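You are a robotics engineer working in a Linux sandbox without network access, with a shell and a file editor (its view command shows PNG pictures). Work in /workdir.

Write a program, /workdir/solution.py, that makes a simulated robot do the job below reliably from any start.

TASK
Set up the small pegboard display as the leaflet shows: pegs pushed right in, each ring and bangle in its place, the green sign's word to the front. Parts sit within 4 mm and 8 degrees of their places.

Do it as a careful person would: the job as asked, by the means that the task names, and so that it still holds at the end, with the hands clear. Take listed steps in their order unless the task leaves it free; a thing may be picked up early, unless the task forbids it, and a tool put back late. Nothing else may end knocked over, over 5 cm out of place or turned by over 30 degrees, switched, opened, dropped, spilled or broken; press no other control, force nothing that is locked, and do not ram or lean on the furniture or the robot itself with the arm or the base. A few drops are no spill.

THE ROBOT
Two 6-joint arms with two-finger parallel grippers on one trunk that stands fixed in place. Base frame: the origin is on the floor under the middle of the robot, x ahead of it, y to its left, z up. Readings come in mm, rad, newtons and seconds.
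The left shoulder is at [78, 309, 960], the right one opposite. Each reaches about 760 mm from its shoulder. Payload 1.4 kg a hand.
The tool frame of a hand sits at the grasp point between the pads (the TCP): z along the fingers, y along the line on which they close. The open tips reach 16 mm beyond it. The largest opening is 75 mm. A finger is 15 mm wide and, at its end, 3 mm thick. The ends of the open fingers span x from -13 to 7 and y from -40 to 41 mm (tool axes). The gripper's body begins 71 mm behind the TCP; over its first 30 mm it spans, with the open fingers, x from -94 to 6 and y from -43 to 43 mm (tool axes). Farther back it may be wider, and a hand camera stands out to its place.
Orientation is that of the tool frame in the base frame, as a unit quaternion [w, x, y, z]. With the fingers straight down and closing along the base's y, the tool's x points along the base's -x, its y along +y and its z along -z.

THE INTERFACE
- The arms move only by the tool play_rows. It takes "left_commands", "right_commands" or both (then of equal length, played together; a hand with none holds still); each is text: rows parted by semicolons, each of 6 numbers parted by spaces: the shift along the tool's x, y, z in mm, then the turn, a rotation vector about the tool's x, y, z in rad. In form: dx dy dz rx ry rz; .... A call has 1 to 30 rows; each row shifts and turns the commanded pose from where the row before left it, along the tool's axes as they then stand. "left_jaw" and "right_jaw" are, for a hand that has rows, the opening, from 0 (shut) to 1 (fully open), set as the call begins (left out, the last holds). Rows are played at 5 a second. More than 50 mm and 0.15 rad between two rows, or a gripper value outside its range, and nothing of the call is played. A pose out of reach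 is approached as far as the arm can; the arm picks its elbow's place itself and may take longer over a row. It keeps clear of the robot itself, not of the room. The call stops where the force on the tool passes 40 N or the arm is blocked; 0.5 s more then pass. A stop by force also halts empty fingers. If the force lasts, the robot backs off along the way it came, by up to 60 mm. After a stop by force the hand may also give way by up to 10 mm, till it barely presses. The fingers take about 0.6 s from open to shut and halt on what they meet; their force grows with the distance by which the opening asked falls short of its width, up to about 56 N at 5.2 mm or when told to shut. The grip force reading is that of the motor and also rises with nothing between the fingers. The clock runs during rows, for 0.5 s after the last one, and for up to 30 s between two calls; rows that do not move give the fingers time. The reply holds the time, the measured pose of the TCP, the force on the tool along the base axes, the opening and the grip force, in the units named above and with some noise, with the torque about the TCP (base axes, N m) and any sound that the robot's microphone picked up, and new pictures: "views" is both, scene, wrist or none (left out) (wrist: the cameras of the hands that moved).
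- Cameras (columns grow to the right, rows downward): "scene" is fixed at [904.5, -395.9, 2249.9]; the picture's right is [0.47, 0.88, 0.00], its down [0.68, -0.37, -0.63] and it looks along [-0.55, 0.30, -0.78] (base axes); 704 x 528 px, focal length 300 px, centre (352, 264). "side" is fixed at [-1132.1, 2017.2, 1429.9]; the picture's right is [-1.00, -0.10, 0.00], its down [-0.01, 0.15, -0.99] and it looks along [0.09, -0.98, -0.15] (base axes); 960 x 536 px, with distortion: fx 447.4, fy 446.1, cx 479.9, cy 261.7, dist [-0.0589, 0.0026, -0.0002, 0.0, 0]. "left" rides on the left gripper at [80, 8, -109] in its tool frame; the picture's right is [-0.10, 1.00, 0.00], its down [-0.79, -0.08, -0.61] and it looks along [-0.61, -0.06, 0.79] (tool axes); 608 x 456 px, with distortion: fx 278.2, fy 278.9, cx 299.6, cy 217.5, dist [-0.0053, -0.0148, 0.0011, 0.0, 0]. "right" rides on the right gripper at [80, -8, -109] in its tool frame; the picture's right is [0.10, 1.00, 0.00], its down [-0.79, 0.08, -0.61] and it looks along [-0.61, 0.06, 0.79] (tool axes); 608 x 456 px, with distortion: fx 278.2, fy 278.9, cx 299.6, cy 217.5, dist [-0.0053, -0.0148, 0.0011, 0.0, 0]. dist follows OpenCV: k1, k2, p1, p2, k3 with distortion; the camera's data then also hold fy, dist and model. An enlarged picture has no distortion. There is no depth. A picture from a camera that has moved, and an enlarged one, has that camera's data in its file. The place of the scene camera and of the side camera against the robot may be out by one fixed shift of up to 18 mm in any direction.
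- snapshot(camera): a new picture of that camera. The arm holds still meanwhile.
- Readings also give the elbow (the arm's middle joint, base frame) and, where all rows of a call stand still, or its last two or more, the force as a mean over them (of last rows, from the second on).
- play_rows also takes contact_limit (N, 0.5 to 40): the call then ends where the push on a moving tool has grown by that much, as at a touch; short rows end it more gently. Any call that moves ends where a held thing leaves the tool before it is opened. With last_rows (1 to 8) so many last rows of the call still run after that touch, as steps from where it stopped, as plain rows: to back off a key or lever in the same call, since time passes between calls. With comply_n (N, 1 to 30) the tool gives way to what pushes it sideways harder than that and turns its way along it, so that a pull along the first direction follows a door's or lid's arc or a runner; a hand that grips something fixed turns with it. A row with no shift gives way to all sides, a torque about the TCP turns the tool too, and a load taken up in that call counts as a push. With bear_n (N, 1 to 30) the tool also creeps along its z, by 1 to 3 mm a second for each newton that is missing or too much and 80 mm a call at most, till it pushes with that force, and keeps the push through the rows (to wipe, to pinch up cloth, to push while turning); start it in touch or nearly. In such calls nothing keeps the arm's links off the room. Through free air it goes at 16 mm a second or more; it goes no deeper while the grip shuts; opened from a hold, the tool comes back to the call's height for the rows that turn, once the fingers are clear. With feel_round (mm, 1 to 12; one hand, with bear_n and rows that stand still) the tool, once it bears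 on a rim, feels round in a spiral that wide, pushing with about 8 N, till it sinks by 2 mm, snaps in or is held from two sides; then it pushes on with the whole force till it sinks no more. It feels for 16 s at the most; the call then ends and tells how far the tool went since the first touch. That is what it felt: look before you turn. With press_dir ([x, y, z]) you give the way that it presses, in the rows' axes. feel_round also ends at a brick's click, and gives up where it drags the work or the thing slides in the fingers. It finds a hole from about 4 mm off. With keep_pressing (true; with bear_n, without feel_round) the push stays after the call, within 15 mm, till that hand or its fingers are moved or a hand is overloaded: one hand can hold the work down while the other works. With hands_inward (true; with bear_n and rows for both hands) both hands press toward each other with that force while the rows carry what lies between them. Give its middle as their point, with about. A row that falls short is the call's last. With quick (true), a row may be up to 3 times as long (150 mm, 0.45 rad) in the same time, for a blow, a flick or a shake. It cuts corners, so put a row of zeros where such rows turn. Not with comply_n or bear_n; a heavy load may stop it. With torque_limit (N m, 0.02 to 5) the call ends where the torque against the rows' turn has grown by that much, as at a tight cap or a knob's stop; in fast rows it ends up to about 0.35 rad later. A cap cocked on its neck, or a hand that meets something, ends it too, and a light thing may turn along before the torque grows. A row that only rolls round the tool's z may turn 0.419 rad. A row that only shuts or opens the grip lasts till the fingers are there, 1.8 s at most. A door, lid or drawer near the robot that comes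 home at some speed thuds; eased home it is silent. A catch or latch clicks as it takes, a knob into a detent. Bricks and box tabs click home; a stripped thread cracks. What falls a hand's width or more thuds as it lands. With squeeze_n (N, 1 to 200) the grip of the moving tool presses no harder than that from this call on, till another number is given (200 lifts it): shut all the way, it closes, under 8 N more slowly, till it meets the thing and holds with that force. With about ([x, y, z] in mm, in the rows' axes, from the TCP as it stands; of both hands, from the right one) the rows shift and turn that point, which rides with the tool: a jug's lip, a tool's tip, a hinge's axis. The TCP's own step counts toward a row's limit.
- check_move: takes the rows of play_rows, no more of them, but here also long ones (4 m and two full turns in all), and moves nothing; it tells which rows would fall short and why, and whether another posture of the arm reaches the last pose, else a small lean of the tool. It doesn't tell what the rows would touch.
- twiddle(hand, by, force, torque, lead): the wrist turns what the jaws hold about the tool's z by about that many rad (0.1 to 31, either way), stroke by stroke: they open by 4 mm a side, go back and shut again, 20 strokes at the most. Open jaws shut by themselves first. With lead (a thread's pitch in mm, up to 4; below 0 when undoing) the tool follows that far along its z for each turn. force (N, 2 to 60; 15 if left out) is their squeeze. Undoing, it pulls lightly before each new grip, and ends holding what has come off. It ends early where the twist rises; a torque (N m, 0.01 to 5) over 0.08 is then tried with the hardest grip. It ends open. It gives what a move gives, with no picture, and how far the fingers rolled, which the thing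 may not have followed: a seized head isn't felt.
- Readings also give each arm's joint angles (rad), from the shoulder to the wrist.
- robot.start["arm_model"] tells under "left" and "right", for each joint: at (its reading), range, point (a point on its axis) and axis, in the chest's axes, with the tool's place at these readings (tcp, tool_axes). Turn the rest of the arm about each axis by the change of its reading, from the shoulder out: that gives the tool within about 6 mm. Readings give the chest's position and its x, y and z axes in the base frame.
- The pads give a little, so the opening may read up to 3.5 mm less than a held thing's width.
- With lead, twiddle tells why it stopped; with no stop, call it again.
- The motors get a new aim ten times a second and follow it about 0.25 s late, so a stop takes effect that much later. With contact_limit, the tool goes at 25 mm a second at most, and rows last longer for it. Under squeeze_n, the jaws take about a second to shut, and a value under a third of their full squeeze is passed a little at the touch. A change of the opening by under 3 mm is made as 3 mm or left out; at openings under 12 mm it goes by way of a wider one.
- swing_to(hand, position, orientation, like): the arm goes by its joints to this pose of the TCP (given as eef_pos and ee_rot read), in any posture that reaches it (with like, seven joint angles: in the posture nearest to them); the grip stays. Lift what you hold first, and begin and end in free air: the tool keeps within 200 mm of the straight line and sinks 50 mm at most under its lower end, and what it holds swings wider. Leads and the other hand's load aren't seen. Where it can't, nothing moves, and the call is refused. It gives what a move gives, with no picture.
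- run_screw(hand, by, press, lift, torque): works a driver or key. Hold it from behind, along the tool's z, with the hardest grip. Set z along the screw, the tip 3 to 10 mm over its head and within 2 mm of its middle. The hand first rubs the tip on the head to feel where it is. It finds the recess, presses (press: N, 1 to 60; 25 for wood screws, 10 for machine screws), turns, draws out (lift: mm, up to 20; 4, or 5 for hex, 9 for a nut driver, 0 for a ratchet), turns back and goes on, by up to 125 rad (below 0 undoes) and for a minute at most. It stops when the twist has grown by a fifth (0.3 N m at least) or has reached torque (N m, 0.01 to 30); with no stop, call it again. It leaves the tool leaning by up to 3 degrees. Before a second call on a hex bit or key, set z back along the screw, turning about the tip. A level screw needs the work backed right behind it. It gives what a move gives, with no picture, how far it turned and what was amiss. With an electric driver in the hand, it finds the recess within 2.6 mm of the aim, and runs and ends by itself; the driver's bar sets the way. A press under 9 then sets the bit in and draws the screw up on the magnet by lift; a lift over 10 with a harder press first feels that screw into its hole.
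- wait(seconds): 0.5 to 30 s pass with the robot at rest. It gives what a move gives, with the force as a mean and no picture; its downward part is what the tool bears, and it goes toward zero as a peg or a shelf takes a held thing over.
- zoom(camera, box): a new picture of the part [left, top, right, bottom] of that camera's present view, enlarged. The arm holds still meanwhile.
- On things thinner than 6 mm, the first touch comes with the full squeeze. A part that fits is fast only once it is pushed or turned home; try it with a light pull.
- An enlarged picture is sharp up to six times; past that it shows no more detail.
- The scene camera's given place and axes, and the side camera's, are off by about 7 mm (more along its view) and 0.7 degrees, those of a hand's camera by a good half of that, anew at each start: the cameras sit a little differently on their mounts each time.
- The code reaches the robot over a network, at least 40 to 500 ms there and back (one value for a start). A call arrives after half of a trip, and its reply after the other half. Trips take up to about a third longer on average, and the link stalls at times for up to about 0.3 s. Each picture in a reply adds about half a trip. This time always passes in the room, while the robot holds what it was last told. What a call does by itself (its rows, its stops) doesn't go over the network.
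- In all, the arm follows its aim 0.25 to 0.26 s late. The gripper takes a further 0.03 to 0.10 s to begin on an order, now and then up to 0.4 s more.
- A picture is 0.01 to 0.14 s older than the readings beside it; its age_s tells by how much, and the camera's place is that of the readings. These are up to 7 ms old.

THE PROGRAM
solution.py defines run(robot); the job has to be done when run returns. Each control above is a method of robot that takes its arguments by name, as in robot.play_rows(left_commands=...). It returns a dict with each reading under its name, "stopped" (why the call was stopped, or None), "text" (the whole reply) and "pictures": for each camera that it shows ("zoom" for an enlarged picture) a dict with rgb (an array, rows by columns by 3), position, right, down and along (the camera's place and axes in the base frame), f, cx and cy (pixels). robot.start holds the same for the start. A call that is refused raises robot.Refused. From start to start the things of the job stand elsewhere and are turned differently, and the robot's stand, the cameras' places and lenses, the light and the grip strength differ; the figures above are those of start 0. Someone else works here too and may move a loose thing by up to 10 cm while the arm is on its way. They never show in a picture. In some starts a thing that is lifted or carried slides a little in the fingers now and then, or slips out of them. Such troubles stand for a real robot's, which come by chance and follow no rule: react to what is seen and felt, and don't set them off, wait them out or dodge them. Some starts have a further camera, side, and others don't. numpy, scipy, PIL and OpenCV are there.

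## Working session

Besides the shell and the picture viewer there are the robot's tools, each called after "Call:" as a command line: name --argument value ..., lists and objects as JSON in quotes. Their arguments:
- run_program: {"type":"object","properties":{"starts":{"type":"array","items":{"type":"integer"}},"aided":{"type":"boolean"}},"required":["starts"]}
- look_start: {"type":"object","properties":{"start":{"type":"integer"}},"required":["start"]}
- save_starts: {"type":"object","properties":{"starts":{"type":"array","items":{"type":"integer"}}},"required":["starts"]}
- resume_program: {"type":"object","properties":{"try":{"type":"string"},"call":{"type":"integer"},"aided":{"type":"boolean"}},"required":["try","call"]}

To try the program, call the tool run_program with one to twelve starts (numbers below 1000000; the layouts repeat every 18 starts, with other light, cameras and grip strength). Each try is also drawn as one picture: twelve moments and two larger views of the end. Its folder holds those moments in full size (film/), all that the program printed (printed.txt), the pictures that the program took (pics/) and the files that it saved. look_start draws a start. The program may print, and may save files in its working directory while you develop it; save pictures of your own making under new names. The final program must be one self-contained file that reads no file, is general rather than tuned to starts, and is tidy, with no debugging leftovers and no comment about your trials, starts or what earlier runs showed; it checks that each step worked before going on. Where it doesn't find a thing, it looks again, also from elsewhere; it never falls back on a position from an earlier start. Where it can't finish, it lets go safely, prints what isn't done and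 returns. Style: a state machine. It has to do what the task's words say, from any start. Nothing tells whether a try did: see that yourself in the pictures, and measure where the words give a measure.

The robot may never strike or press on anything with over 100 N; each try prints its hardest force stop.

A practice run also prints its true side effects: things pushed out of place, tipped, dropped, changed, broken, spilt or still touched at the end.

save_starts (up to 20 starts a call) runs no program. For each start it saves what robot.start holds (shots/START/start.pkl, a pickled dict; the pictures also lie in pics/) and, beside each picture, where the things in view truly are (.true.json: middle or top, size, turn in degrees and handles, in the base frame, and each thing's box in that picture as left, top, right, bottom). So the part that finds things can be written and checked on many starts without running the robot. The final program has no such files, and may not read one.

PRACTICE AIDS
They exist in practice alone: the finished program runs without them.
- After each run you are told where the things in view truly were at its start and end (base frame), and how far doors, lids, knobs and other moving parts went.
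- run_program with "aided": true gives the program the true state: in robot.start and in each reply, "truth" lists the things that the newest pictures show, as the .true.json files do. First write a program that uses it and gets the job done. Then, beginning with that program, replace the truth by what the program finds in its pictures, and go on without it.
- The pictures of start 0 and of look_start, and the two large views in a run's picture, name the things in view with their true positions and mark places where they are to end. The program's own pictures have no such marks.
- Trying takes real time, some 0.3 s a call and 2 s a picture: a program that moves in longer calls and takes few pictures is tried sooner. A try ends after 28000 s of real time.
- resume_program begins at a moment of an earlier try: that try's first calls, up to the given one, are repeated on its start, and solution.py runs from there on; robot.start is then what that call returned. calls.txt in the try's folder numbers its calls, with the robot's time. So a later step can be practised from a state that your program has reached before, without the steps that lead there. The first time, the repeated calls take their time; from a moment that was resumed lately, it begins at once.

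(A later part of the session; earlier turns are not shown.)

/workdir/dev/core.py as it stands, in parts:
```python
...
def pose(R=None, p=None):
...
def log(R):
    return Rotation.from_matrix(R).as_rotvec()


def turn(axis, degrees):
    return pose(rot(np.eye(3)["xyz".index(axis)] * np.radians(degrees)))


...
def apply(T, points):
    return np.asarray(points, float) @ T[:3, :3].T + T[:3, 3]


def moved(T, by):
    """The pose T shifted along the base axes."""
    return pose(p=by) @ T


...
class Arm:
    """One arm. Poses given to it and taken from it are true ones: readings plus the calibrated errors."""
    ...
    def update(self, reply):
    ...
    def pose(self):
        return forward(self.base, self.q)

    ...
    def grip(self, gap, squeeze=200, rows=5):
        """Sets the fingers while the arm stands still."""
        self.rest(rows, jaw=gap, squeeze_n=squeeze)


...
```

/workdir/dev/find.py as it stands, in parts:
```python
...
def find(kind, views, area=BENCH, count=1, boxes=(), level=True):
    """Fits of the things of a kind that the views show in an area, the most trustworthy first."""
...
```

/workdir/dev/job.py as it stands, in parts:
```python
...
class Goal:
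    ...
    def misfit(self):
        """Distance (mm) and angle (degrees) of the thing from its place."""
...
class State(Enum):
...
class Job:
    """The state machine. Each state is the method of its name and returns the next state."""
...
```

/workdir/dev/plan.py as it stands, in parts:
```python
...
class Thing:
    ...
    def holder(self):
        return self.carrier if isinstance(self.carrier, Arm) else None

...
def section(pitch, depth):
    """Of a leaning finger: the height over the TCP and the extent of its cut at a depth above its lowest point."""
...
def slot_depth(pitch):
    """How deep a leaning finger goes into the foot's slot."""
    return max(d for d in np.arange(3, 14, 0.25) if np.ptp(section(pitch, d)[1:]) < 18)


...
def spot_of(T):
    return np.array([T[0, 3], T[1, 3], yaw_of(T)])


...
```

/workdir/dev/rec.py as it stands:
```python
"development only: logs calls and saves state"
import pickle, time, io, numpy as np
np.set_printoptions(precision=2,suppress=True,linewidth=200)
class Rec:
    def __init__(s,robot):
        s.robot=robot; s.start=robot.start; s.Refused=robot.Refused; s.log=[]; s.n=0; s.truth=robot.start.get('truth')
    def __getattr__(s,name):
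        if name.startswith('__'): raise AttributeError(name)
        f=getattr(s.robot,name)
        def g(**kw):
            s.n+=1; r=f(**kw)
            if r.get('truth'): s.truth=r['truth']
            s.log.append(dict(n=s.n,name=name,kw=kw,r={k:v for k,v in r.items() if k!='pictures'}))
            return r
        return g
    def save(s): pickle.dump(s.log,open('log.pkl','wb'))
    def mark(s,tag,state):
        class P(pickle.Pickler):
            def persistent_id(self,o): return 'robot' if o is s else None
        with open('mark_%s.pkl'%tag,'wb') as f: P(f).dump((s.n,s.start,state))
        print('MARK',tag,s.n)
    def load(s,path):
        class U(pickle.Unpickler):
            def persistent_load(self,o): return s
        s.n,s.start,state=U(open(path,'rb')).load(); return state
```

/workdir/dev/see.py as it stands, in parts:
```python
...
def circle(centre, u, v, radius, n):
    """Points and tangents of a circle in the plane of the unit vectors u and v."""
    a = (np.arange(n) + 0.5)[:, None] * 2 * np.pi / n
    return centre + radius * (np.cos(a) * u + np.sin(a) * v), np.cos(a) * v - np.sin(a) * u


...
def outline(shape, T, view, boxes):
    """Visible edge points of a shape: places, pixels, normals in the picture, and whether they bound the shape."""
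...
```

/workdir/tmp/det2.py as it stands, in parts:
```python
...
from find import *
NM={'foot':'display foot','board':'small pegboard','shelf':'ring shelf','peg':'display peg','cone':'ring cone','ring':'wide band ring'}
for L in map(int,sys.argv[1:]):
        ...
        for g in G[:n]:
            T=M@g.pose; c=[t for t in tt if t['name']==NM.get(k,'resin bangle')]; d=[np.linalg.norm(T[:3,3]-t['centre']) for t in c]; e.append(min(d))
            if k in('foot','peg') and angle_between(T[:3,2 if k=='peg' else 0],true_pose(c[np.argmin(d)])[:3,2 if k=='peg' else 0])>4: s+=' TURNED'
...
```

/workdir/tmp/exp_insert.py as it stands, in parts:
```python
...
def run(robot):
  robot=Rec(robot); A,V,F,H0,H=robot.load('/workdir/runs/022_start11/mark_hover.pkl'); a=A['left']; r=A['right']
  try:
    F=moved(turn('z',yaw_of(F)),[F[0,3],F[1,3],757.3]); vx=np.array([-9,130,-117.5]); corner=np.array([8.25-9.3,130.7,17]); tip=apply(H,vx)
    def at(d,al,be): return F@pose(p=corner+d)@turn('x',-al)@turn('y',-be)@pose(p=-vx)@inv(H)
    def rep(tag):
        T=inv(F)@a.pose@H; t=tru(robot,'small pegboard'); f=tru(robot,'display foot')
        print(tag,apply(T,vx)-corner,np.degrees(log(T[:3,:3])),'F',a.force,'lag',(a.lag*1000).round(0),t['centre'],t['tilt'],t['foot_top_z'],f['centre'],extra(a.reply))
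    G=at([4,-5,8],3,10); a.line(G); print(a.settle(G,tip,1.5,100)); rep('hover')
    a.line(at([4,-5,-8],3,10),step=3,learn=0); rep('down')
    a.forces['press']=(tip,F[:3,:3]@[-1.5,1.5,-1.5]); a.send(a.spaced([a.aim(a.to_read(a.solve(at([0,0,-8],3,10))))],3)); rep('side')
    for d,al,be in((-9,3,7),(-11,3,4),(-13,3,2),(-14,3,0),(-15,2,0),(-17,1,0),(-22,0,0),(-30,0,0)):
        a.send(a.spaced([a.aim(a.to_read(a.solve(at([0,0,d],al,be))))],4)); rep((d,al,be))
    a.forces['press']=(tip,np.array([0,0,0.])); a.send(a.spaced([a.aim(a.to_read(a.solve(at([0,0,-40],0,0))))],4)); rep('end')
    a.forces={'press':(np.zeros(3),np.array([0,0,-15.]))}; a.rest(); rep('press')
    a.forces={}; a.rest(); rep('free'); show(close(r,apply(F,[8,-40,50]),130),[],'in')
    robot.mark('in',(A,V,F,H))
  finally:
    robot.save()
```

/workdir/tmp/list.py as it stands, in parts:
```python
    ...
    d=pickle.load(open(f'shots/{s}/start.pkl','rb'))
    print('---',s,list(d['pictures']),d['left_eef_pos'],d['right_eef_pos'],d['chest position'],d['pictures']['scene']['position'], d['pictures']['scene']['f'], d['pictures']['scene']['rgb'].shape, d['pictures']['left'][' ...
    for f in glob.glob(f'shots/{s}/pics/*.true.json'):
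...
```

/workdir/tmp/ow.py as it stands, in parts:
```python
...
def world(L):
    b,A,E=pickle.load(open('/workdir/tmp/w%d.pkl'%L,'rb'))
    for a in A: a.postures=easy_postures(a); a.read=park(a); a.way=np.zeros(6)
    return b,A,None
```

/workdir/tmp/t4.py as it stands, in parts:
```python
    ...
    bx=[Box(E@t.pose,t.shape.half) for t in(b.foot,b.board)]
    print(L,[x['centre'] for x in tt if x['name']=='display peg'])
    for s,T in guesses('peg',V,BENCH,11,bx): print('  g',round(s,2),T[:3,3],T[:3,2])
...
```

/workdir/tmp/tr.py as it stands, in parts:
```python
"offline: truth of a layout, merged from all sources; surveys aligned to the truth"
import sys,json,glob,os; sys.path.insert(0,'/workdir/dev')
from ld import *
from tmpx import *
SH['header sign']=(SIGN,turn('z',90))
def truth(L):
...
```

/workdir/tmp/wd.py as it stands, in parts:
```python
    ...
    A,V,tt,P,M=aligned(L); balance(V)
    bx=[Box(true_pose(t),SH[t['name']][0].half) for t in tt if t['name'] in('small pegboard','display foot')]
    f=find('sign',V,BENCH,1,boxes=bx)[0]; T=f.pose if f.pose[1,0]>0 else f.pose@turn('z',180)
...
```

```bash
                print("not done: the %s is not in its place" % step.thing.kind)


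def run(robot):
    Job(robot).run()
EOF
cat > tmp/dry.py <<'EOF'
"dry run: ideal fake robot, perfect perception"
from ow import *
import job,act,core,traceback
from job import *
def send(s,commands,**o):
    COUNT[0]+=1
    commands=np.clip(commands,LOW+.004,HIGH-.004)
    s.rows(commands); q=commands[-1]; before=s.read
    r=q-s.bias-s.effort(q)/STIFFNESS; d=r-s.read; s.read=s.read+np.sign(d)*np.maximum(np.abs(d)-BAND,0)
    s.way=np.clip(s.way+(s.read-before)/.003,-1,1)
    if 'jaw' in o: s.gap=o['jaw']
    return True
COUNT=[0,0]
Arm.send=send
def pic(arm,points=None): COUNT[1]+=1
for m in(job,act): m.picture=pic; m.sight=lambda *a,**k:True
def holds(arm,grip): arm.gap=grip.width; return True
job.holds=holds
class J(Job):
    def __init__(s,L):
        s.bench,s.arms,_=world(L); s.steps=leaflet(s.bench)
        s.step = s.goal = s.like = s.meeting = s.trouble = s.missing = None
        s.course, s.aside, s.prepared, s.slides = None, None, False, 0
        s.exits={a:[] for a in s.arms}; s.log=[]
        for a in s.arms: a.read=a.to_read(parked(a)); a.command=forward(a.stand,a.read)
    def enter(s,state):
        t=time.time()
        try: n=getattr(s,state.name.lower())()
        except Trouble as e:
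            s.log.append('TROUBLE %s %s: %s @%s'%(state.name,s.step.thing.kind,e,[f.name for f in traceback.extract_tb(e.__traceback__)][1:])); pickle.dump((s.__dict__,state),open('dry%d.pkl'%L,'wb'))
            th=s.step.thing
            if s.aside is not None or state in(State.PREPARE,State.SLIDE): return None
            for a in s.arms: unload(a); s.exits[a]=[]; a.read=a.to_read(parked(a)); a.command=forward(a.stand,a.read)
            th.put(s.step.place,s.step.host); s.step.done=True; return State.CHOOSE
        th=s.step.thing if s.step else None
        if state is State.PICK and th.holder: s.log.append('| %s%s:%s%d'%('~' if s.aside is not None else '',th.kind,th.holder.name[0],GRIPS[th.family].index(th.grip)))
        if state is State.HAND_OVER: s.log.append('>')
        if state is State.SLIDE: s.log.append('slide%s'%spot_of(s.bench.foot.pose).round().tolist())
        if state is State.PLACE and not s.goal.final: s.log.append('rest%s'%th.pose[:2,3].round().astype(int).tolist())
        if time.time()-t>8: s.log.append('(%s %.0fs)'%(state.name,time.time()-t))
        if len(s.log)>150: return None
        return n
for L in map(int,sys.argv[1:]):
    t0=time.time(); COUNT[:]=0,0; j=J(L)
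    try: j.run(State.PREPARE)
    except Exception: traceback.print_exc()
    print('L%d'%L,' '.join(j.log).replace('TROUBLE','\n   TROUBLE'),COUNT,'%.0fs'%(time.time()-t0),flush=True)
EOF
cd tmp; export OMP_NUM_THREADS=1 OPENBLAS_NUM_THREADS=1; (timeout 550 python dry.py 2 > c1.txt 2>&1 &  timeout 550 python dry.py 11 > c2.txt 2>&1; wait); cat c1.txt c2.txt
```

```text
L2 | board:l3 | peg:l2 > | peg:l2 > | peg:l2 > | peg:l2 > | peg:l2 > | peg:l2 > | shelf:r2 rest[342, 58] | shelf:r2 rest[370, 100] | shelf:r2 rest[342, 58] | shelf:r2 rest[370, 100] | shelf:r2 rest[342, 58] | shelf:r2 rest[370, 100] | shelf:r2 rest[342, 58] | shelf:r2 rest[370, 100] | shelf:r2 rest[342, 58] | shelf:r2 rest[370, 100] | shelf:r2 rest[342, 58] | shelf:r2 rest[370, 100] | shelf:r2 rest[342, 58] | shelf:r2 rest[370, 100] | shelf:r2 rest[342, 58] | shelf:r2 rest[370, 100] | shelf:r2 rest[342, 58] | shelf:r2 rest[370, 100] | shelf:r2 rest[342, 58] | shelf:r2 rest[370, 100] | shelf:r2 rest[342, 58] | shelf:r2 rest[370, 100] | shelf:r2 rest[342, 58] | shelf:r2 rest[370, 100] | shelf:r2 rest[342, 58] | shelf:r2 rest[370, 100] | shelf:r2 rest[342, 58] | shelf:r2 rest[370, 100] | shelf:r2 rest[342, 58] | shelf:r2 rest[370, 100] | shelf:r2 rest[342, 58] | shelf:r2 rest[370, 100] | shelf:r2 rest[342, 58] | shelf:r2 rest[370, 100] | shelf:r2 rest[342, 58] | shelf:r2 rest[370, 100] | shelf:r2 rest[342, 58] | shelf:r2 rest[370, 100] | shelf:r2 rest[342, 58] | shelf:r2 rest[370, 100] | shelf:r2 rest[342, 58] | shelf:r2 rest[370, 100] | shelf:r2 rest[342, 57] | shelf:r2 rest[370, 100] | shelf:r2 rest[342, 58] | shelf:r2 rest[370, 100] | shelf:r2 rest[342, 58] | shelf:r2 rest[370, 99] | shelf:r2 rest[342, 57] | shelf:r2 rest[370, 99] | shelf:r2 rest[342, 57] | shelf:r2 rest[370, 99] | shelf:r2 rest[341, 57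] | shelf:r2 rest[369, 99] | shelf:r2 rest[341, 57] | shelf:r2 rest[369, 99] | shelf:r2 rest[341, 57] | shelf:r2 rest[369, 99] | shelf:r2 rest[341, 57] | shelf:r2 rest[369, 99] | shelf:r2 rest[341, 57] | shelf:r2 rest[369, 99] | shelf:r2 rest[341, 57] | shelf:r2 rest[369, 99] | shelf:r2 rest[341, 56] | shelf:r2 rest[369, 98] | shelf:r2 rest[341, 56] | shelf:r2 rest[369, 98] | shelf:r2 rest[369, 98] [1372, 474] 245s
L11 slide[473.0, -43.0, 12.0] | board:l2 | peg:l2 > | peg:l2 > | peg:l2 > | peg:l2 > | peg:l2 > | peg:l2 > | shelf:l2 rest[257, 240] | shelf:r10 > | ring:r0 | cone:r3 rest[429, -7] | cone:r9 | ring:r2 | cone:r3 rest[429, -7] | cone:r9 | orange:r6 | teal:r0 | pink:r0 | purple:r5 | sign:l3 
   TROUBLE PLACE sign: the left arm does not reach @['place', 'seat_sign', 'move', 'line'] [456, 142] 42s
```

```bash
cd /workdir; df -h . | tail -1; cat > dev/dbg.py <<'EOF'
"development only: logs, marks and resumes"
import sys,os,time,pickle,traceback,json,glob; sys.path.insert(0,'/workdir/tmp')
import core,see,find,plan,act,job
from job import *
from rec import Rec
G=type('G',(),dict(E=None,robot=None,job=None,t0=time.time(),pic=0,stop=None,fits=[]))
NAME={'foot':'display foot','board':'small pegboard','shelf':'ring shelf','peg':'display peg','cone':'ring cone','ring':'wide band ring','bangle':'resin bangle','sign':'header sign'}
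def P(*a): print('[%d]'%G.robot.n,*a,flush=True)
def truth_of(thing,T=None):
    T=thing.pose if T is None else T
    c=[t for t in (G.robot.truth or []) if t['name']==NAME[thing.family] and 'centre' in t]
    if not c or G.E is None: return None
    p=apply(G.E,T[:3,3]); t=min(c,key=lambda t:np.linalg.norm(p-t['centre']))
    return t,p-t['centre']
def align(bench):
    src=[];dst=[]; G.E=np.eye(4)
    f=truth_of(bench.foot)
    if f is None: G.E=None; return
    G.E=pose(p=-f[1])
    for it in range(3):
        src=[];dst=[]
        for th in bench.things:
            r=truth_of(th)
            if r is not None and np.linalg.norm(r[1])<(16,6,3)[it] and th.kind!='board': src.append(th.pose[:3,3]); dst.append(r[0]['centre'])
        if len(src)<3: return
        src=np.array(src);dst=np.array(dst); a=src-src.mean(0); b=dst-dst.mean(0)
        R=turn('z',np.degrees(np.arctan2((a[:,0]*b[:,1]-a[:,1]*b[:,0]).sum(),(a[:,:2]*b[:,:2]).sum())))
        G.E=pose(p=dst.mean(0)*[1,1,0])@R@pose(p=-src.mean(0)*[1,1,0])
    P('aligned',len(src),np.abs(apply(G.E,src)-dst).max(0))
_fit=see.fit
def fit_(*a,**k):
    f=_fit(*a,**k); G.fits=[(f,a)]; return f
act.fit=find.fit=fit_
_sight=act.sight
def sight_(bench,thing,views,*a,**k):
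    T0=thing.pose; ok=_sight(bench,thing,views,*a,**k); f,args=G.fits[-1]; r=truth_of(thing,f.pose); v=views[-1]
    fr=thing.holder.pose if thing.holder else np.eye(4)
    d=fr[:3,:3].T@(f.pose[:3,3]-T0[:3,3]); w=np.degrees(fr[:3,:3].T@log(f.pose[:3,:3]@T0[:3,:3].T))
    P('  sight',thing.kind,'held' if thing.holder else '','' if ok else 'FAILED','sup %.2f n %d'%(f.support,f.seen),'d',d.round(1),w.round(1),'' if r is None else 'err %s'%r[1].round(1))
    if not hasattr(v,'im'): v.im=v.rgb[...,::-1].copy(); v.no=G.robot.n
    p,px,n,b=outline(thing.shape,f.pose,v,args[6] if len(args)>6 else ())
    for u in px: cv2.circle(v.im,(int(u[0]*8),int(u[1]*8)),8,(0,0,255) if thing.holder else (0,255,0),-1,cv2.LINE_AA,3)
    cv2.imwrite('s%04d.jpg'%v.no,v.im)
    return ok
act.sight=job.sight=sight_
_settle=Arm.settle
def settle_(s,*a,**k):
    n=G.robot.n; r=_settle(s,*a,**k); P('  settle %.2f in %d'%(r,G.robot.n-n)); return r
Arm.settle=settle_
_take=Arm.take
def take_(s,r):
    x=[l for l in r['text'].split('\n') if l.strip() and not l.startswith(('clock','left_','right_','chest','head','truth'))]
    if r['stopped'] or x: P('  !',s.name,r['stopped'],' '.join(x)[:300])
    return _take(s,r)
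Arm.take=take_
_grip=Arm.grip
def grip_(s,gap,*a,**k):
    _grip(s,gap,*a,**k)
    if gap==0: P('  grip',s.name,s.gap)
Arm.grip=grip_
def statics(j): return (j.bench.clutter+[a.postures for a in j.arms]) if j.bench else []
def mark(j,state):
    if j.bench is None: return
    st=statics(j)
    if not os.path.exists('static.pkl'): pickle.dump((st,G.robot.start),open('static.pkl','wb'))
    class Pk(pickle.Pickler):
        def persistent_id(s,o):
            if o is G.robot: return 'robot'
            for k,x in enumerate(st):
                if o is x: return k
    for a in j.arms: a.reply=None
    os.makedirs('marks',exist_ok=True)
    f='marks/%d.pkl'%G.robot.n
    if not os.path.exists(f): Pk(open(f,'wb')).dump((j,state,G.E))
def unmark(folder,call,robot=None):
    st,start=pickle.load(open(folder+'/static.pkl','rb'))
    class U(pickle.Unpickler):
        def persistent_load(s,o): return robot if o=='robot' else st[o]
    j,state,E=U(open('%s/marks/%d.pkl'%(folder,call),'rb')).load()
    return j,state,E,start
_enter=Job.enter
def enter_(j,state):
    mark(j,state); t=time.process_time()
    if G.stop and G.stop(j,state): return None
    P(state.name,j.step.thing.kind if j.step else '','%.0fs'%(time.time()-G.t0))
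    n=_enter(j,state)
    if n is State.RECOVER: P('  TROUBLE',j.trouble,[f.name for f in traceback.extract_tb(j.trouble.__traceback__)][1:]); j.trouble.__traceback__=None
    if state is State.SURVEY and j.bench: align(j.bench); P('foot',spot_of(j.bench.foot.pose))
    th=j.step.thing if j.step else None
    if state is State.PICK and th.holder: P('  by',th.holder.name,[g.pose.round(3).tolist() for g in GRIPS[th.family]].index(th.grip.pose.round(3).tolist()))
    if state is State.PLACE and j.goal.final and not th.holder: P('  misfit %.1f mm %.1f deg'%j.goal.misfit())
    if state is State.SLIDE: P('  foot',spot_of(j.bench.foot.pose),'goal',j.course[-1])
    return n
Job.enter=enter_
def begin(robot,stop=None):
    G.robot=Rec(robot); G.stop=stop; G.job=Job(G.robot)
    try: G.job.run()
    finally: G.robot.save()
def resume(robot,folder,call,stop=None,before=None):
    G.robot=Rec(robot); G.stop=stop
    G.job,state,G.E,G.robot.start=unmark('/workdir/runs/'+folder,call,G.robot); G.robot.n=call
    if before: state=before(G.job) or state
    try: G.job.run(state)
    finally: G.robot.save()
EOF
python - <<'EOF'
s=open('/workdir/dev/cal.py').read()
print('ok')
EOF
cat > solution.py <<'EOF'
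import sys; sys.path.insert(0,'/workdir/dev')
from dbg import *
def run(robot):
    begin(robot,lambda j,s: s is State.RECOVER and j.step.troubles>=1 or (j.step and j.steps.index(j.step)>=3 and j.aside is None))
EOF
```

```text
/dev/vda        252G  4.0G   78G   5% /
ok
```

Call:
run_program --starts '[11,2]' --aided true

```text
start 11: the program crashed; ended at 175 s after 80 calls; force stops 0; side effects: none; picture: runs/033_start11/film.png
truly, at the start (base frame, mm): display foot middle [450.0, 3.0, 757.0], turned -82.0 degrees; small pegboard middle [411.0, 299.0, 865.0], turned -1.0 degrees; display peg middle [274.0, 115.0, 759.0], turned -80.0 degrees; display peg middle [281.0, 77.0, 759.0], turned -80.0 degrees; display peg middle [287.0, 42.0, 759.0], turned -80.0 degrees; display peg middle [293.0, 6.0, 759.0], turned -80.0 degrees; display peg middle [299.0, -29.0, 759.0], turned -80.0 degrees; display peg middle [305.0, -65.0, 759.0], turned -80.0 degrees; ring shelf middle [329.0, 209.0, 748.0], turned 176.0 degrees; ring cone middle [557.0, -225.0, 764.0], turned -105.0 degrees; wide band ring middle [506.0, -228.0, 744.0], turned -66.0 degrees; ring cone middle [440.0, -259.0, 764.0], turned -94.0 degrees; wide band ring middle [421.0, -189.0, 744.0], turned -80.0 degrees; resin bangle middle [321.0, -277.0, 748.0], turned -101.0 degrees; resin bangle middle [210.0, -152.0, 748.0], turned -103.0 degrees; resin bangle middle [209.0, -289.0, 748.0], turned -86.0 degrees
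truly, at the end (base frame, mm): display foot middle [450.0, 3.0, 757.0], turned -82.0 degrees; small pegboard middle [411.0, 299.0, 865.0], turned -1.0 degrees; display peg middle [274.0, 115.0, 759.0], turned -80.0 degrees; display peg middle [281.0, 77.0, 759.0], turned -80.0 degrees; display peg middle [287.0, 42.0, 759.0], turned -80.0 degrees; display peg middle [293.0, 6.0, 759.0], turned -80.0 degrees; display peg middle [299.0, -29.0, 759.0], turned -80.0 degrees; display peg middle [305.0, -65.0, 759.0], turned -80.0 degrees; ring shelf middle [329.0, 209.0, 748.0], turned 176.0 degrees; ring cone middle [557.0, -225.0, 764.0], turned -105.0 degrees; wide band ring middle [506.0, -228.0, 744.0], turned -66.0 degrees; ring cone middle [440.0, -259.0, 764.0], turned -94.0 degrees; wide band ring middle [421.0, -189.0, 744.0], turned -80.0 degrees; resin bangle middle [321.0, -277.0, 748.0], turned -101.0 degrees; resin bangle middle [210.0, -152.0, 748.0], turned -103.0 degrees; resin bangle middle [209.0, -289.0, 748.0], turned -86.0 degrees
8]   ! left None left joints allow a turn about the tool's z of: [0.698, -3.491]
[70]   ! left None left joints allow a turn about the tool's z of: [0.349, -4.014]
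[71]   ! left None left joints allow a turn about the tool's z of: [0.349, -4.014]
[73]   ! left None left joints allow a turn about the tool's z of: [2.094, -2.094]
[74]   ! left None left joints allow a turn about the tool's z of: [2.094, -2.094]
[76]   ! left None left joints allow a turn about the tool's z of: [2.269, -2.269]
[76] aligned 15 [1.54 0.62 0.9 ]
[76] foot [439.06  -5.65   5.86]
[76] PREPARE  148s
[76] SLIDE board 150s
[77]   ! right None right joints allow a turn about the tool's z of: [2.269, -2.269]
[78]   ! right None right joints allow a turn about the tool's z of: [1.396, -2.618]
[79]   ! right None right joints allow a turn about the tool's z of: [1.571, -2.618]
Traceback (most recent call last):
  File "solution.py", line 4, in run
    begin(robot,lambda j,s: s is State.RECOVER and j.step.troubles>=1 or (j.step and j.steps.index(j.step)>=3 and j.aside is None))
    ~~~~~^^^^^^^^^^^^^^^^^^^^^^^^^^^^^^^^^^^^^^^^^^^^^^^^^^^^^^^^^^^^^^^^^^^^^^^^^^^^^^^^^^^^^^^^^^^^^^^^^^^^^^^^^^^^^^^^^^^^^^^^^^
  File "/workdir/dev/dbg.py", line 97, in begin
    try: G.job.run()
         ~~~~~~~~~^^
  File "/workdir/dev/job.py", line 96, in run
    state = self.enter(state)
  File "/workdir/dev/dbg.py", line 86, in enter_
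    n=_enter(j,state)
  File "/workdir/dev/job.py", line 100, in enter
    return getattr(self, state.name.lower())()
           ~~~~~~~~~~~~~~~~~~~~~~~~~~~~~~~~~^^
  File "/workdir/dev/job.py", line 241, in slide
    if self.approach(arm, foot, grip, lambda: Station(foot.pose, [0 * UP]), 0):
       ~~~~~~~~~~~~~^^^^^^^^^^^^^^^^^^^^^^^^^^^^^^^^^^^^^^^^^^^^^^^^^^^^^^^^^^
  File "/workdir/dev/job.py", line 162, in approach
    if not sight(self.bench, thing, [picture(arm, around(thing, 40 if hover else 15))]):
           ~~~~~^^^^^^^^^^^^^^^^^^^^^^^^^^^^^^^^^^^^^^^^^^^^^^^^^^^^^^^^^^^^^^^^^^^^^^^
  File "/workdir/dev/dbg.py", line 36, in sight_
    T0=thing.pose; ok=_sight(bench,thing,views,*a,**k); f,args=G.fits[-1]; r=truth_of(thing,f.pose); v=views[-1]
                                                               ~~~~~~^^^^
IndexError: list index out of range

start 2: the program crashed; ended at 160 s after 80 calls; force stops 0; side effects: none; picture: runs/033_start2/film.png
truly, at the start (base frame, mm): display foot middle [519.0, -43.0, 757.0], turned -78.0 degrees; small pegboard middle [476.0, 272.0, 865.0], turned -2.0 degrees; display peg middle [269.0, 58.0, 759.0], turned -101.0 degrees; display peg middle [262.0, 21.0, 759.0], turned -101.0 degrees; display peg middle [255.0, -15.0, 759.0], turned -101.0 degrees; display peg middle [248.0, -50.0, 759.0], turned -101.0 degrees; display peg middle [241.0, -85.0, 759.0], turned -101.0 degrees; display peg middle [234.0, -121.0, 759.0], turned -101.0 degrees; ring shelf middle [277.0, 146.0, 748.0], turned -19.0 degrees; ring cone middle [363.0, -117.0, 764.0], turned -91.0 degrees; wide band ring middle [471.0, -266.0, 744.0], turned -105.0 degrees; ring cone middle [576.0, -241.0, 764.0], turned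 -102.0 degrees; wide band ring middle [458.0, -340.0, 744.0], turned -72.0 degrees; resin bangle middle [379.0, -351.0, 748.0], turned -90.0 degrees; resin bangle middle [254.0, -224.0, 748.0], turned 81.0 degrees; resin bangle middle [241.0, -340.0, 748.0], turned -100.0 degrees
truly, at the end (base frame, mm): display foot middle [519.0, -43.0, 757.0], turned -78.0 degrees; small pegboard middle [476.0, 272.0, 865.0], turned -2.0 degrees; display peg middle [269.0, 58.0, 759.0], turned -101.0 degrees; display peg middle [262.0, 21.0, 759.0], turned -101.0 degrees; display peg middle [255.0, -15.0, 759.0], turned -101.0 degrees; display peg middle [248.0, -50.0, 759.0], turned -101.0 degrees; display peg middle [241.0, -85.0, 759.0], turned -101.0 degrees; display peg middle [234.0, -121.0, 759.0], turned -101.0 degrees; ring shelf middle [277.0, 146.0, 748.0], turned -19.0 degrees; ring cone middle [363.0, -117.0, 764.0], turned -91.0 degrees; wide band ring middle [471.0, -266.0, 744.0], turned -105.0 degrees; ring cone middle [576.0, -241.0, 764.0], turned -102.0 degrees; wide band ring middle [458.0, -340.0, 744.0], turned -72.0 degrees; resin bangle middle [379.0, -351.0, 748.0], turned -90.0 degrees; resin bangle middle [254.0, -224.0, 748.0], turned 81.0 degrees; resin bangle middle [241.0, -340.0, 748.0], turned -100.0 degrees
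ft joints allow a turn about the tool's z of: [0.698, -3.491]
[70]   ! left None left joints allow a turn about the tool's z of: [0.349, -4.014]
[71]   ! left None left joints allow a turn about the tool's z of: [0.349, -4.014]
[73]   ! left None left joints allow a turn about the tool's z of: [2.094, -2.094]
[74]   ! left None left joints allow a turn about the tool's z of: [2.094, -2.094]
[76]   ! left None left joints allow a turn about the tool's z of: [2.269, -2.269]
[76] aligned 15 [0.62 0.38 1.08]
[76] foot [512.15 -38.11  12.61]
[76] PREPARE  142s
[76] CHOOSE board 143s
[76] PICK board 143s
[77]   ! left None left joints allow a turn about the tool's z of: [2.269, -2.269]
[78]   ! left None left joints allow a turn about the tool's z of: [2.094, -1.92]
[79]   ! left None left joints allow a turn about the tool's z of: [2.094, -1.92]
Traceback (most recent call last):
  File "solution.py", line 4, in run
    begin(robot,lambda j,s: s is State.RECOVER and j.step.troubles>=1 or (j.step and j.steps.index(j.step)>=3 and j.aside is None))
    ~~~~~^^^^^^^^^^^^^^^^^^^^^^^^^^^^^^^^^^^^^^^^^^^^^^^^^^^^^^^^^^^^^^^^^^^^^^^^^^^^^^^^^^^^^^^^^^^^^^^^^^^^^^^^^^^^^^^^^^^^^^^^^^
  File "/workdir/dev/dbg.py", line 97, in begin
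    try: G.job.run()
         ~~~~~~~~~^^
  File "/workdir/dev/job.py", line 96, in run
    state = self.enter(state)
  File "/workdir/dev/dbg.py", line 86, in enter_
    n=_enter(j,state)
  File "/workdir/dev/job.py", line 100, in enter
    return getattr(self, state.name.lower())()
           ~~~~~~~~~~~~~~~~~~~~~~~~~~~~~~~~~^^
  File "/workdir/dev/job.py", line 269, in pick
    if not self.approach(arm, thing, grip, lambda: source(bench, thing)[0], like):
           ~~~~~~~~~~~~~^^^^^^^^^^^^^^^^^^^^^^^^^^^^^^^^^^^^^^^^^^^^^^^^^^^^^^^^^
  File "/workdir/dev/job.py", line 162, in approach
    if not sight(self.bench, thing, [picture(arm, around(thing, 40 if hover else 15))]):
           ~~~~~^^^^^^^^^^^^^^^^^^^^^^^^^^^^^^^^^^^^^^^^^^^^^^^^^^^^^^^^^^^^^^^^^^^^^^^
  File "/workdir/dev/dbg.py", line 36, in sight_
    T0=thing.pose; ok=_sight(bench,thing,views,*a,**k); f,args=G.fits[-1]; r=truth_of(thing,f.pose); v=views[-1]
                                                               ~~~~~~^^^^
IndexError: list index out of range
```

```bash
cd /workdir; python - <<'EOF'
s=open('dev/dbg.py').read()
s=s.replace("act.fit=find.fit=fit_","act.fit=sys.modules['find'].fit=fit_")
s=s.replace("def P(*a): print('[%d]'%G.robot.n,*a,flush=True)","def P(*a):\n    with open('log.txt','a') as f: print('[%d]'%G.robot.n,*a,file=f)")
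s=s.replace("'head','truth'))]","'head','truth')) and 'joints allow' not in l]")
open('dev/dbg.py','w').write(s)
EOF
cat > tmp/res.sh <<'EOF'
#!/bin/bash
# usage: res.sh folder call 'stop expression' ['before statement']
cat > /workdir/solution.py <<EOT
import sys; sys.path.insert(0,'/workdir/dev')
from dbg import *
def before(j):
    ${4:-pass}
def run(robot):
    resume(robot,'$1',$2,lambda j,s: $3,before)
EOT
EOF
chmod +x tmp/res.sh; tmp/res.sh 033_start11 76 's is State.RECOVER and j.step.troubles>=1 or (j.steps.index(j.step or j.steps[0])>=3 and j.aside is None)'; ls runs/033_start11/marks; sed -n 70,80p runs/033_start11/calls.txt | cut -c1-150
```

```text
76.pkl
70 124.1 s play_rows
71 125.4 s play_rows
72 125.6 s snapshot
73 131.2 s play_rows
74 132.5 s play_rows
75 132.7 s snapshot
76 136.4 s play_rows
77 167.8 s play_rows
78 172.9 s play_rows
79 174.3 s play_rows
80 174.5 s snapshot
```

Call:
resume_program --try "033_start11" --call 76 --aided true

```text
start 11: the program ran to its end; ended at 224 s after 45 calls; force stops 0; side effects: none; picture: runs/034_start11/film.png
truly, at the start (base frame, mm): display foot middle [450.0, 3.0, 757.0], turned -82.0 degrees; small pegboard middle [411.0, 299.0, 865.0], turned -1.0 degrees; display peg middle [274.0, 115.0, 759.0], turned -80.0 degrees; display peg middle [281.0, 77.0, 759.0], turned -80.0 degrees; display peg middle [287.0, 42.0, 759.0], turned -80.0 degrees; display peg middle [293.0, 6.0, 759.0], turned -80.0 degrees; display peg middle [299.0, -29.0, 759.0], turned -80.0 degrees; display peg middle [305.0, -65.0, 759.0], turned -80.0 degrees; ring shelf middle [329.0, 209.0, 748.0], turned 176.0 degrees; ring cone middle [557.0, -225.0, 764.0], turned -105.0 degrees; wide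 band ring middle [506.0, -228.0, 744.0], turned -66.0 degrees; ring cone middle [440.0, -259.0, 764.0], turned -94.0 degrees; wide band ring middle [421.0, -189.0, 744.0], turned -80.0 degrees; resin bangle middle [321.0, -277.0, 748.0], turned -101.0 degrees; resin bangle middle [210.0, -152.0, 748.0], turned -103.0 degrees; resin bangle middle [209.0, -289.0, 748.0], turned -86.0 degrees
truly, at the end (base frame, mm): display foot middle [496.0, -21.0, 757.0], turned -81.0 degrees; small pegboard middle [411.0, 299.0, 865.0], turned -1.0 degrees; display peg middle [274.0, 115.0, 759.0], turned -80.0 degrees; display peg middle [281.0, 77.0, 759.0], turned -80.0 degrees; display peg middle [287.0, 42.0, 759.0], turned -80.0 degrees; display peg middle [293.0, 6.0, 759.0], turned -80.0 degrees; display peg middle [299.0, -29.0, 759.0], turned -80.0 degrees; display peg middle [305.0, -65.0, 759.0], turned -80.0 degrees; ring shelf middle [329.0, 209.0, 748.0], turned 176.0 degrees; ring cone middle [557.0, -225.0, 764.0], turned -105.0 degrees; wide band ring middle [506.0, -228.0, 744.0], turned -66.0 degrees; ring cone middle [440.0, -259.0, 764.0], turned -94.0 degrees; wide band ring middle [421.0, -189.0, 744.0], turned -80.0 degrees; resin bangle middle [321.0, -277.0, 748.0], turned -101.0 degrees; resin bangle middle [210.0, -152.0, 748.0], turned -103.0 degrees; resin bangle middle [209.0, -289.0, 748.0], turned -86.0 degrees
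pick: the board is not where it was
search: the board is not where it was
```

```bash
cd /workdir; cat runs/034_start11/log.txt | cut -c1-220; ls runs/034_start11
```

```text
[76] PREPARE  54s
[76] SLIDE board 56s
[80]   sight foot   sup 0.98 n 223 d [0.  1.7 0.1] [-0.1 -0.1  0. ] err [ 0.4  1.8 -0.8]
[83]   sight foot   sup 0.99 n 209 d [-0.2  0.5 -0. ] [0.1 0.  0. ] err [ 0.2  2.3 -0.8]
[98]   settle 7.34 in 14
[106]   sight foot   sup 0.98 n 239 d [-6.9 15.6 -1.8] [ 0.1  0.4 -3.5] err [ 0.7  1.3 -1.8]
[106]   foot [484.68 -29.87   7.6 ] goal [476.   -35.65  12.  ]
[106] PREPARE board 85s
[106] CHOOSE board 86s
[106] PICK board 86s
[111]   sight board  FAILED sup 0.10 n 41 d [ 0.1  0.3 -0.1] [-0.3 -0.  -0.3] err [0.8 0.5 0.1]
[111]   TROUBLE the board is not where it was ['pick', 'approach']
[111] RECOVER board 92s
[112] SEARCH board 92s
[121]   TROUBLE the board is not where it was ['search']
calls.txt
film
film.png
log.pkl
log.txt
marks
pics
printed.txt
s0080.jpg
s0083.jpg
s0106.jpg
s0111.jpg
solution.py
static.pkl
```

```bash
cd /workdir/runs/034_start11; cat ../../tmp/mont.py; python ../../tmp/mont.py ../../tmp/m.png 2 1 s0080.jpg s0083.jpg s0106.jpg s0111.jpg; python - <<'EOF'
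import pickle,numpy as np
np.set_printoptions(precision=1,suppress=True,linewidth=200)
for e in pickle.load(open('log.pkl','rb')):
    r=e['r']
    if 83<=e['n']<=105 and 'right_eef_pos' in r: print(e['n'],np.array(r['right_eef_pos']),np.array(r['right_force']),r['right_finger_gap'],np.array(r['right_joint angles'])*1000)
EOF
```

```text
import sys,cv2,numpy as np
def mont(files,out,cols=3,scale=1.0):
    ims=[cv2.imread(f) for f in files]
    h=max(i.shape[0] for i in ims); w=max(i.shape[1] for i in ims)
    rows=(len(ims)+cols-1)//cols
    M=np.zeros((rows*h,cols*w,3),np.uint8)
    for k,i in enumerate(ims):
        i=i.copy()
        cv2.putText(i,files[k][-28:],(4,14),0,0.45,(0,255,255),1)
        M[k//cols*h:k//cols*h+i.shape[0],k%cols*w:k%cols*w+i.shape[1]]=i
    if scale!=1: M=cv2.resize(M,None,fx=scale,fy=scale,interpolation=cv2.INTER_AREA if scale<1 else cv2.INTER_CUBIC)
    cv2.imwrite(out,M)
if __name__=='__main__':
    mont(sys.argv[4:],sys.argv[1],int(sys.argv[2]),float(sys.argv[3]))
84 [450.2  18.3 793. ] [-0.6 -0.3  2.9] 75.0 [ 728.  754.    0. 1609.  255. 1834.  531.]
85 [450.3  18.  792.6] [-4.2 -4.   3.8] 75.0 [ 728.  756.    0. 1609.  255. 1834.  531.]
86 [450.3  18.  792.5] [-4.8 -4.   5.3] 75.0 [ 726.  756.    0. 1609.  253. 1833.  527.]
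87 [450.1  18.5 792.7] [0.4 0.9 4.1] 75.0 [ 730.  756.    0. 1609.  253. 1838.  531.]
88 [450.   18.5 792.5] [-0.2 -0.6  4.9] 75.0 [ 730.  756.    0. 1609.  253. 1840.  529.]
89 [450.2  18.3 792.1] [-3.9 -3.5  6.1] 75.0 [ 730.  757.    0. 1607.  253. 1841.  529.]
90 [450.2  18.2 791.7] [-7.6 -7.2  7.4] 75.0 [ 730.  759.    0. 1607.  255. 1840.  529.]
91 [450.3  18.2 791.6] [-4.  -3.7  8.6] 75.0 [ 730.  759.    0. 1607.  255. 1841.  532.]
92 [450.4  18.6 791.3] [-7.5 -7.3  7.9] 74.8 [ 730.  761.    0. 1600.  258. 1840.  531.]
93 [451.6  18.1 791.1] [-8.8 -8.   9.5] 74.8 [ 728.  766.    0. 1595.  264. 1840.  531.]
94 [451.4  18.2 790.8] [-6.5 -5.6  9.6] 74.8 [ 726.  770.    0. 1587.  276. 1838.  531.]
95 [450.4  19.3 790.5] [-6.2 -5.5 12. ] 74.8 [ 731.  775.    0. 1573.  291. 1840.  531.]
96 [450.7  19.2 790.5] [-8.7 -8.1 12.9] 74.8 [ 730.  778.    0. 1566.  300. 1840.  531.]
97 [451.1  19.2 790.5] [-7.6 -6.2 13. ] 74.8 [ 730.  785.    0. 1548.  319. 1840.  531.]
98 [455.3  21.5 790.2] [-8.1 -8.  12.1] 74.8 [ 728.  799.    0. 1529.  319. 1840.  529.]
99 [455.9  22.  791.8] [-5.3 -2.9  8.5] 74.8 [ 728.  799.    0. 1522.  328. 1840.  529.]
100 [490.6 -12.1 788.6] [-6.6  1.8 13.1] 74.8 [ 649.  791.    0. 1592.  175. 1854.  368.]
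101 [503.1 -26.3 788.5] [-11.3  -1.9  13.9] 74.8 [ 609.  799.    0. 1571.  183. 1820.  300.]
102 [503.1 -23.8 790.5] [-6.1 -3.7  9.1] 75.0 [ 611.  798.    0. 1564.  190. 1822.  300.]
103 [501.8 -24.2 794.9] [-0.6 -1.2 -0.5] 75.0 [ 613.  792.    0. 1548.  223. 1820.  298.]
104 [493.3 -30.3 816.7] [ 5.   2.5 -3. ] 75.0 [ 613.  757.    0. 1491.  386. 1822.  300.]
105 [491.6 -30.5 813.3] [-2.5 -2.5  0.5] 75.0 [ 614.  766.    0. 1485.  393. 1820.  300.]
```

View /workdir/tmp/m.png

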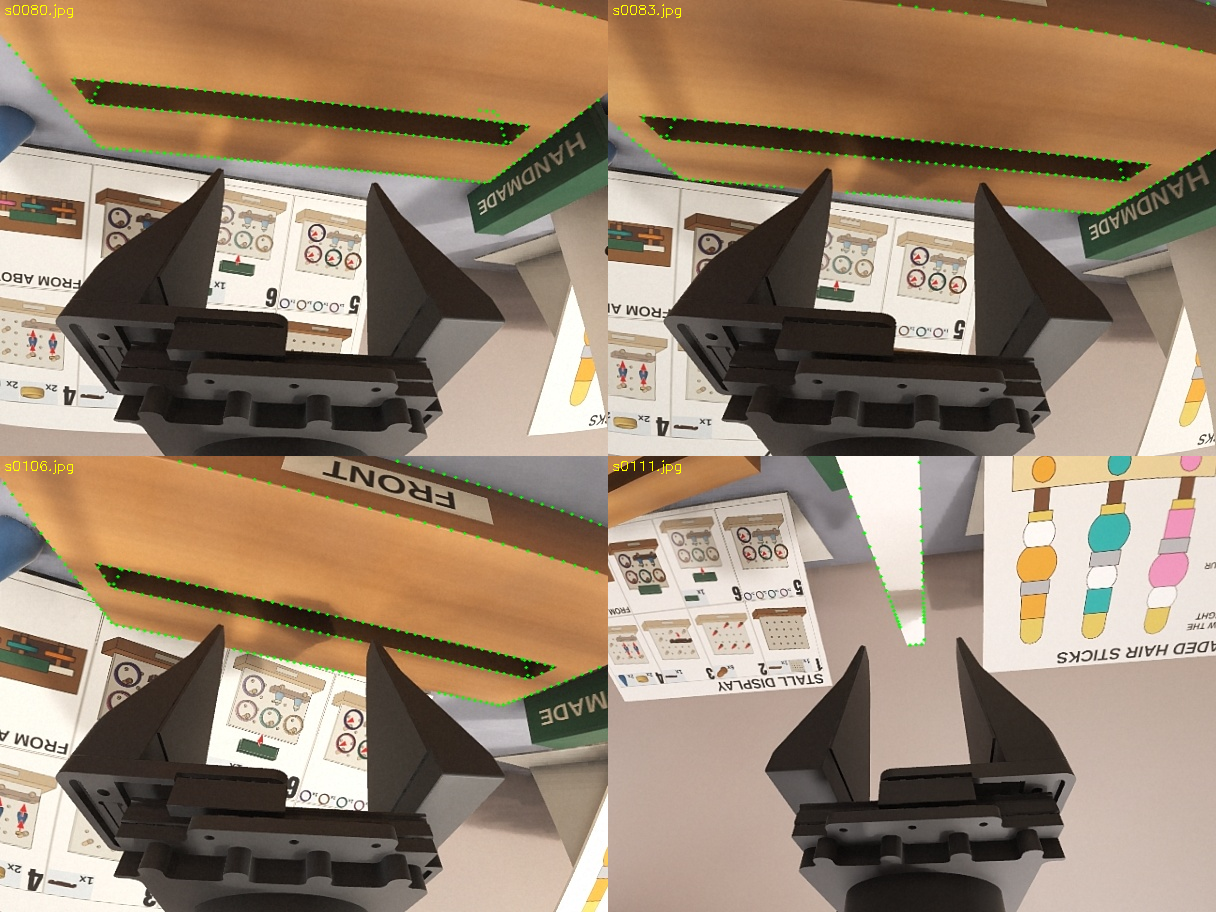

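```bash
cd /workdir/tmp; cat > lg.py <<'EOF'
"offline access to a run: job state at a mark and arm poses at calls"
import sys; sys.path.insert(0,'/workdir/dev')
from dbg import *
import os
def at(run,call):
    f='/workdir/runs/'+run
    m=max(int(x[:-4]) for x in os.listdir(f+'/marks') if int(x[:-4])<=call)
    j,state,E,start=unmark(f,m); return j,state,E,m
def replay(run,c0,c1):
    j,state,E,m=at(run,c0)
    for e in pickle.load(open('/workdir/runs/%s/log.pkl'%run,'rb')):
        if m<e['n']<=c1:
            if 'left_eef_pos' in e['r']:
                for a in j.arms: a.update(e['r'])
            if e['n']>=c0: yield e,j
EOF
cat > t5.py <<'EOF'
from lg import *
print([ (p,slot_depth(p),np.round(section(p,slot_depth(p)),1)) for p in(15,30,45,52)])
for e,j in replay('034_start11',83,101):
    a=j.arms[1]; F=moved(j.bench.foot.pose,[-.2,2.2,0]); T=inv(F)@a.pose
    print(e['n'],(apply(T,[[6,39,16],[-7,39,16],[6,-39,16],[-7,-39,16]])-[8.25,0,17])[:,[0,2]].ravel(),a.force)
EOF
python t5.py
```

```text
[(15, np.float64(12.25), array([-4.8, -4.9, 13. ])), (30, np.float64(11.75), array([-5.1, -4. , 13.9])), (45, np.float64(8.75), array([-6.8, -1.7, 15.8])), (52, np.float64(8.5), array([-6.1, -2. , 15.6]))]
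83 [-1.09 15.11 10.18 21.6  -0.9  15.03 10.36 21.52] [-2.19 -2.08 -0.4 ]
84 [-1.25 -6.11  9.96  0.47 -1.06 -6.58 10.15 -0.  ] [-0.6 -0.3  2.9]
85 [-1.26 -6.6   9.96 -0.03 -1.08 -7.04 10.14 -0.46] [-4.2 -4.   3.8]
86 [-1.36 -6.72  9.85 -0.15 -0.96 -7.22 10.25 -0.64] [-4.8 -4.   5.3]
87 [-1.21 -6.63  9.99 -0.02 -1.03 -6.94 10.17 -0.33] [0.4 0.9 4.1]
88 [-1.25 -6.85  9.94 -0.24 -1.01 -6.96 10.18 -0.34] [-0.2 -0.6  4.9]
89 [-1.04 -7.23 10.15 -0.61 -0.83 -7.26 10.36 -0.65] [-3.9 -3.5  6.1]
90 [-1.29 -7.7   9.91 -1.1  -1.07 -7.69 10.13 -1.09] [-7.6 -7.2  7.4]
91 [-1.07 -7.72 10.13 -1.12 -1.04 -7.73 10.16 -1.13] [-4.  -3.7  8.6]
92 [-0.89 -7.99 10.32 -1.42 -0.76 -7.97 10.46 -1.4 ] [-7.5 -7.3  7.9]
93 [-0.36 -8.33 10.86 -1.77 -0.28 -8.2  10.94 -1.64] [-8.8 -8.   9.5]
94 [-0.86 -8.61 10.41 -2.13 -0.71 -8.31 10.56 -1.84] [-6.5 -5.6  9.6]
95 [-1.12 -8.97 10.19 -2.56 -0.96 -8.17 10.35 -1.76] [-6.2 -5.5 12. ]
96 [-1.04 -8.95 10.29 -2.58 -0.89 -7.97 10.44 -1.6 ] [-8.7 -8.1 12.9]
97 [-0.85 -9.04 10.53 -2.76 -0.7  -7.62 10.68 -1.34] [-7.6 -6.2 13. ]
98 [ 3.25 -9.47 14.6  -3.14  3.45 -8.33 14.8  -1.99] [-8.1 -8.  12.1]
99 [ 3.81 -7.88 15.16 -1.55  4.   -6.66 15.35 -0.33] [-4.12 -3.69  8.48]
100 [ 32.75 -13.51  43.53  -6.31  36.9   -8.74  47.68  -1.54] [-6.6  1.8 13.1]
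101 [ 41.42 -13.78  52.25  -6.74  48.14  -8.29  58.97  -1.25] [-11.3  -1.9  13.9]
```

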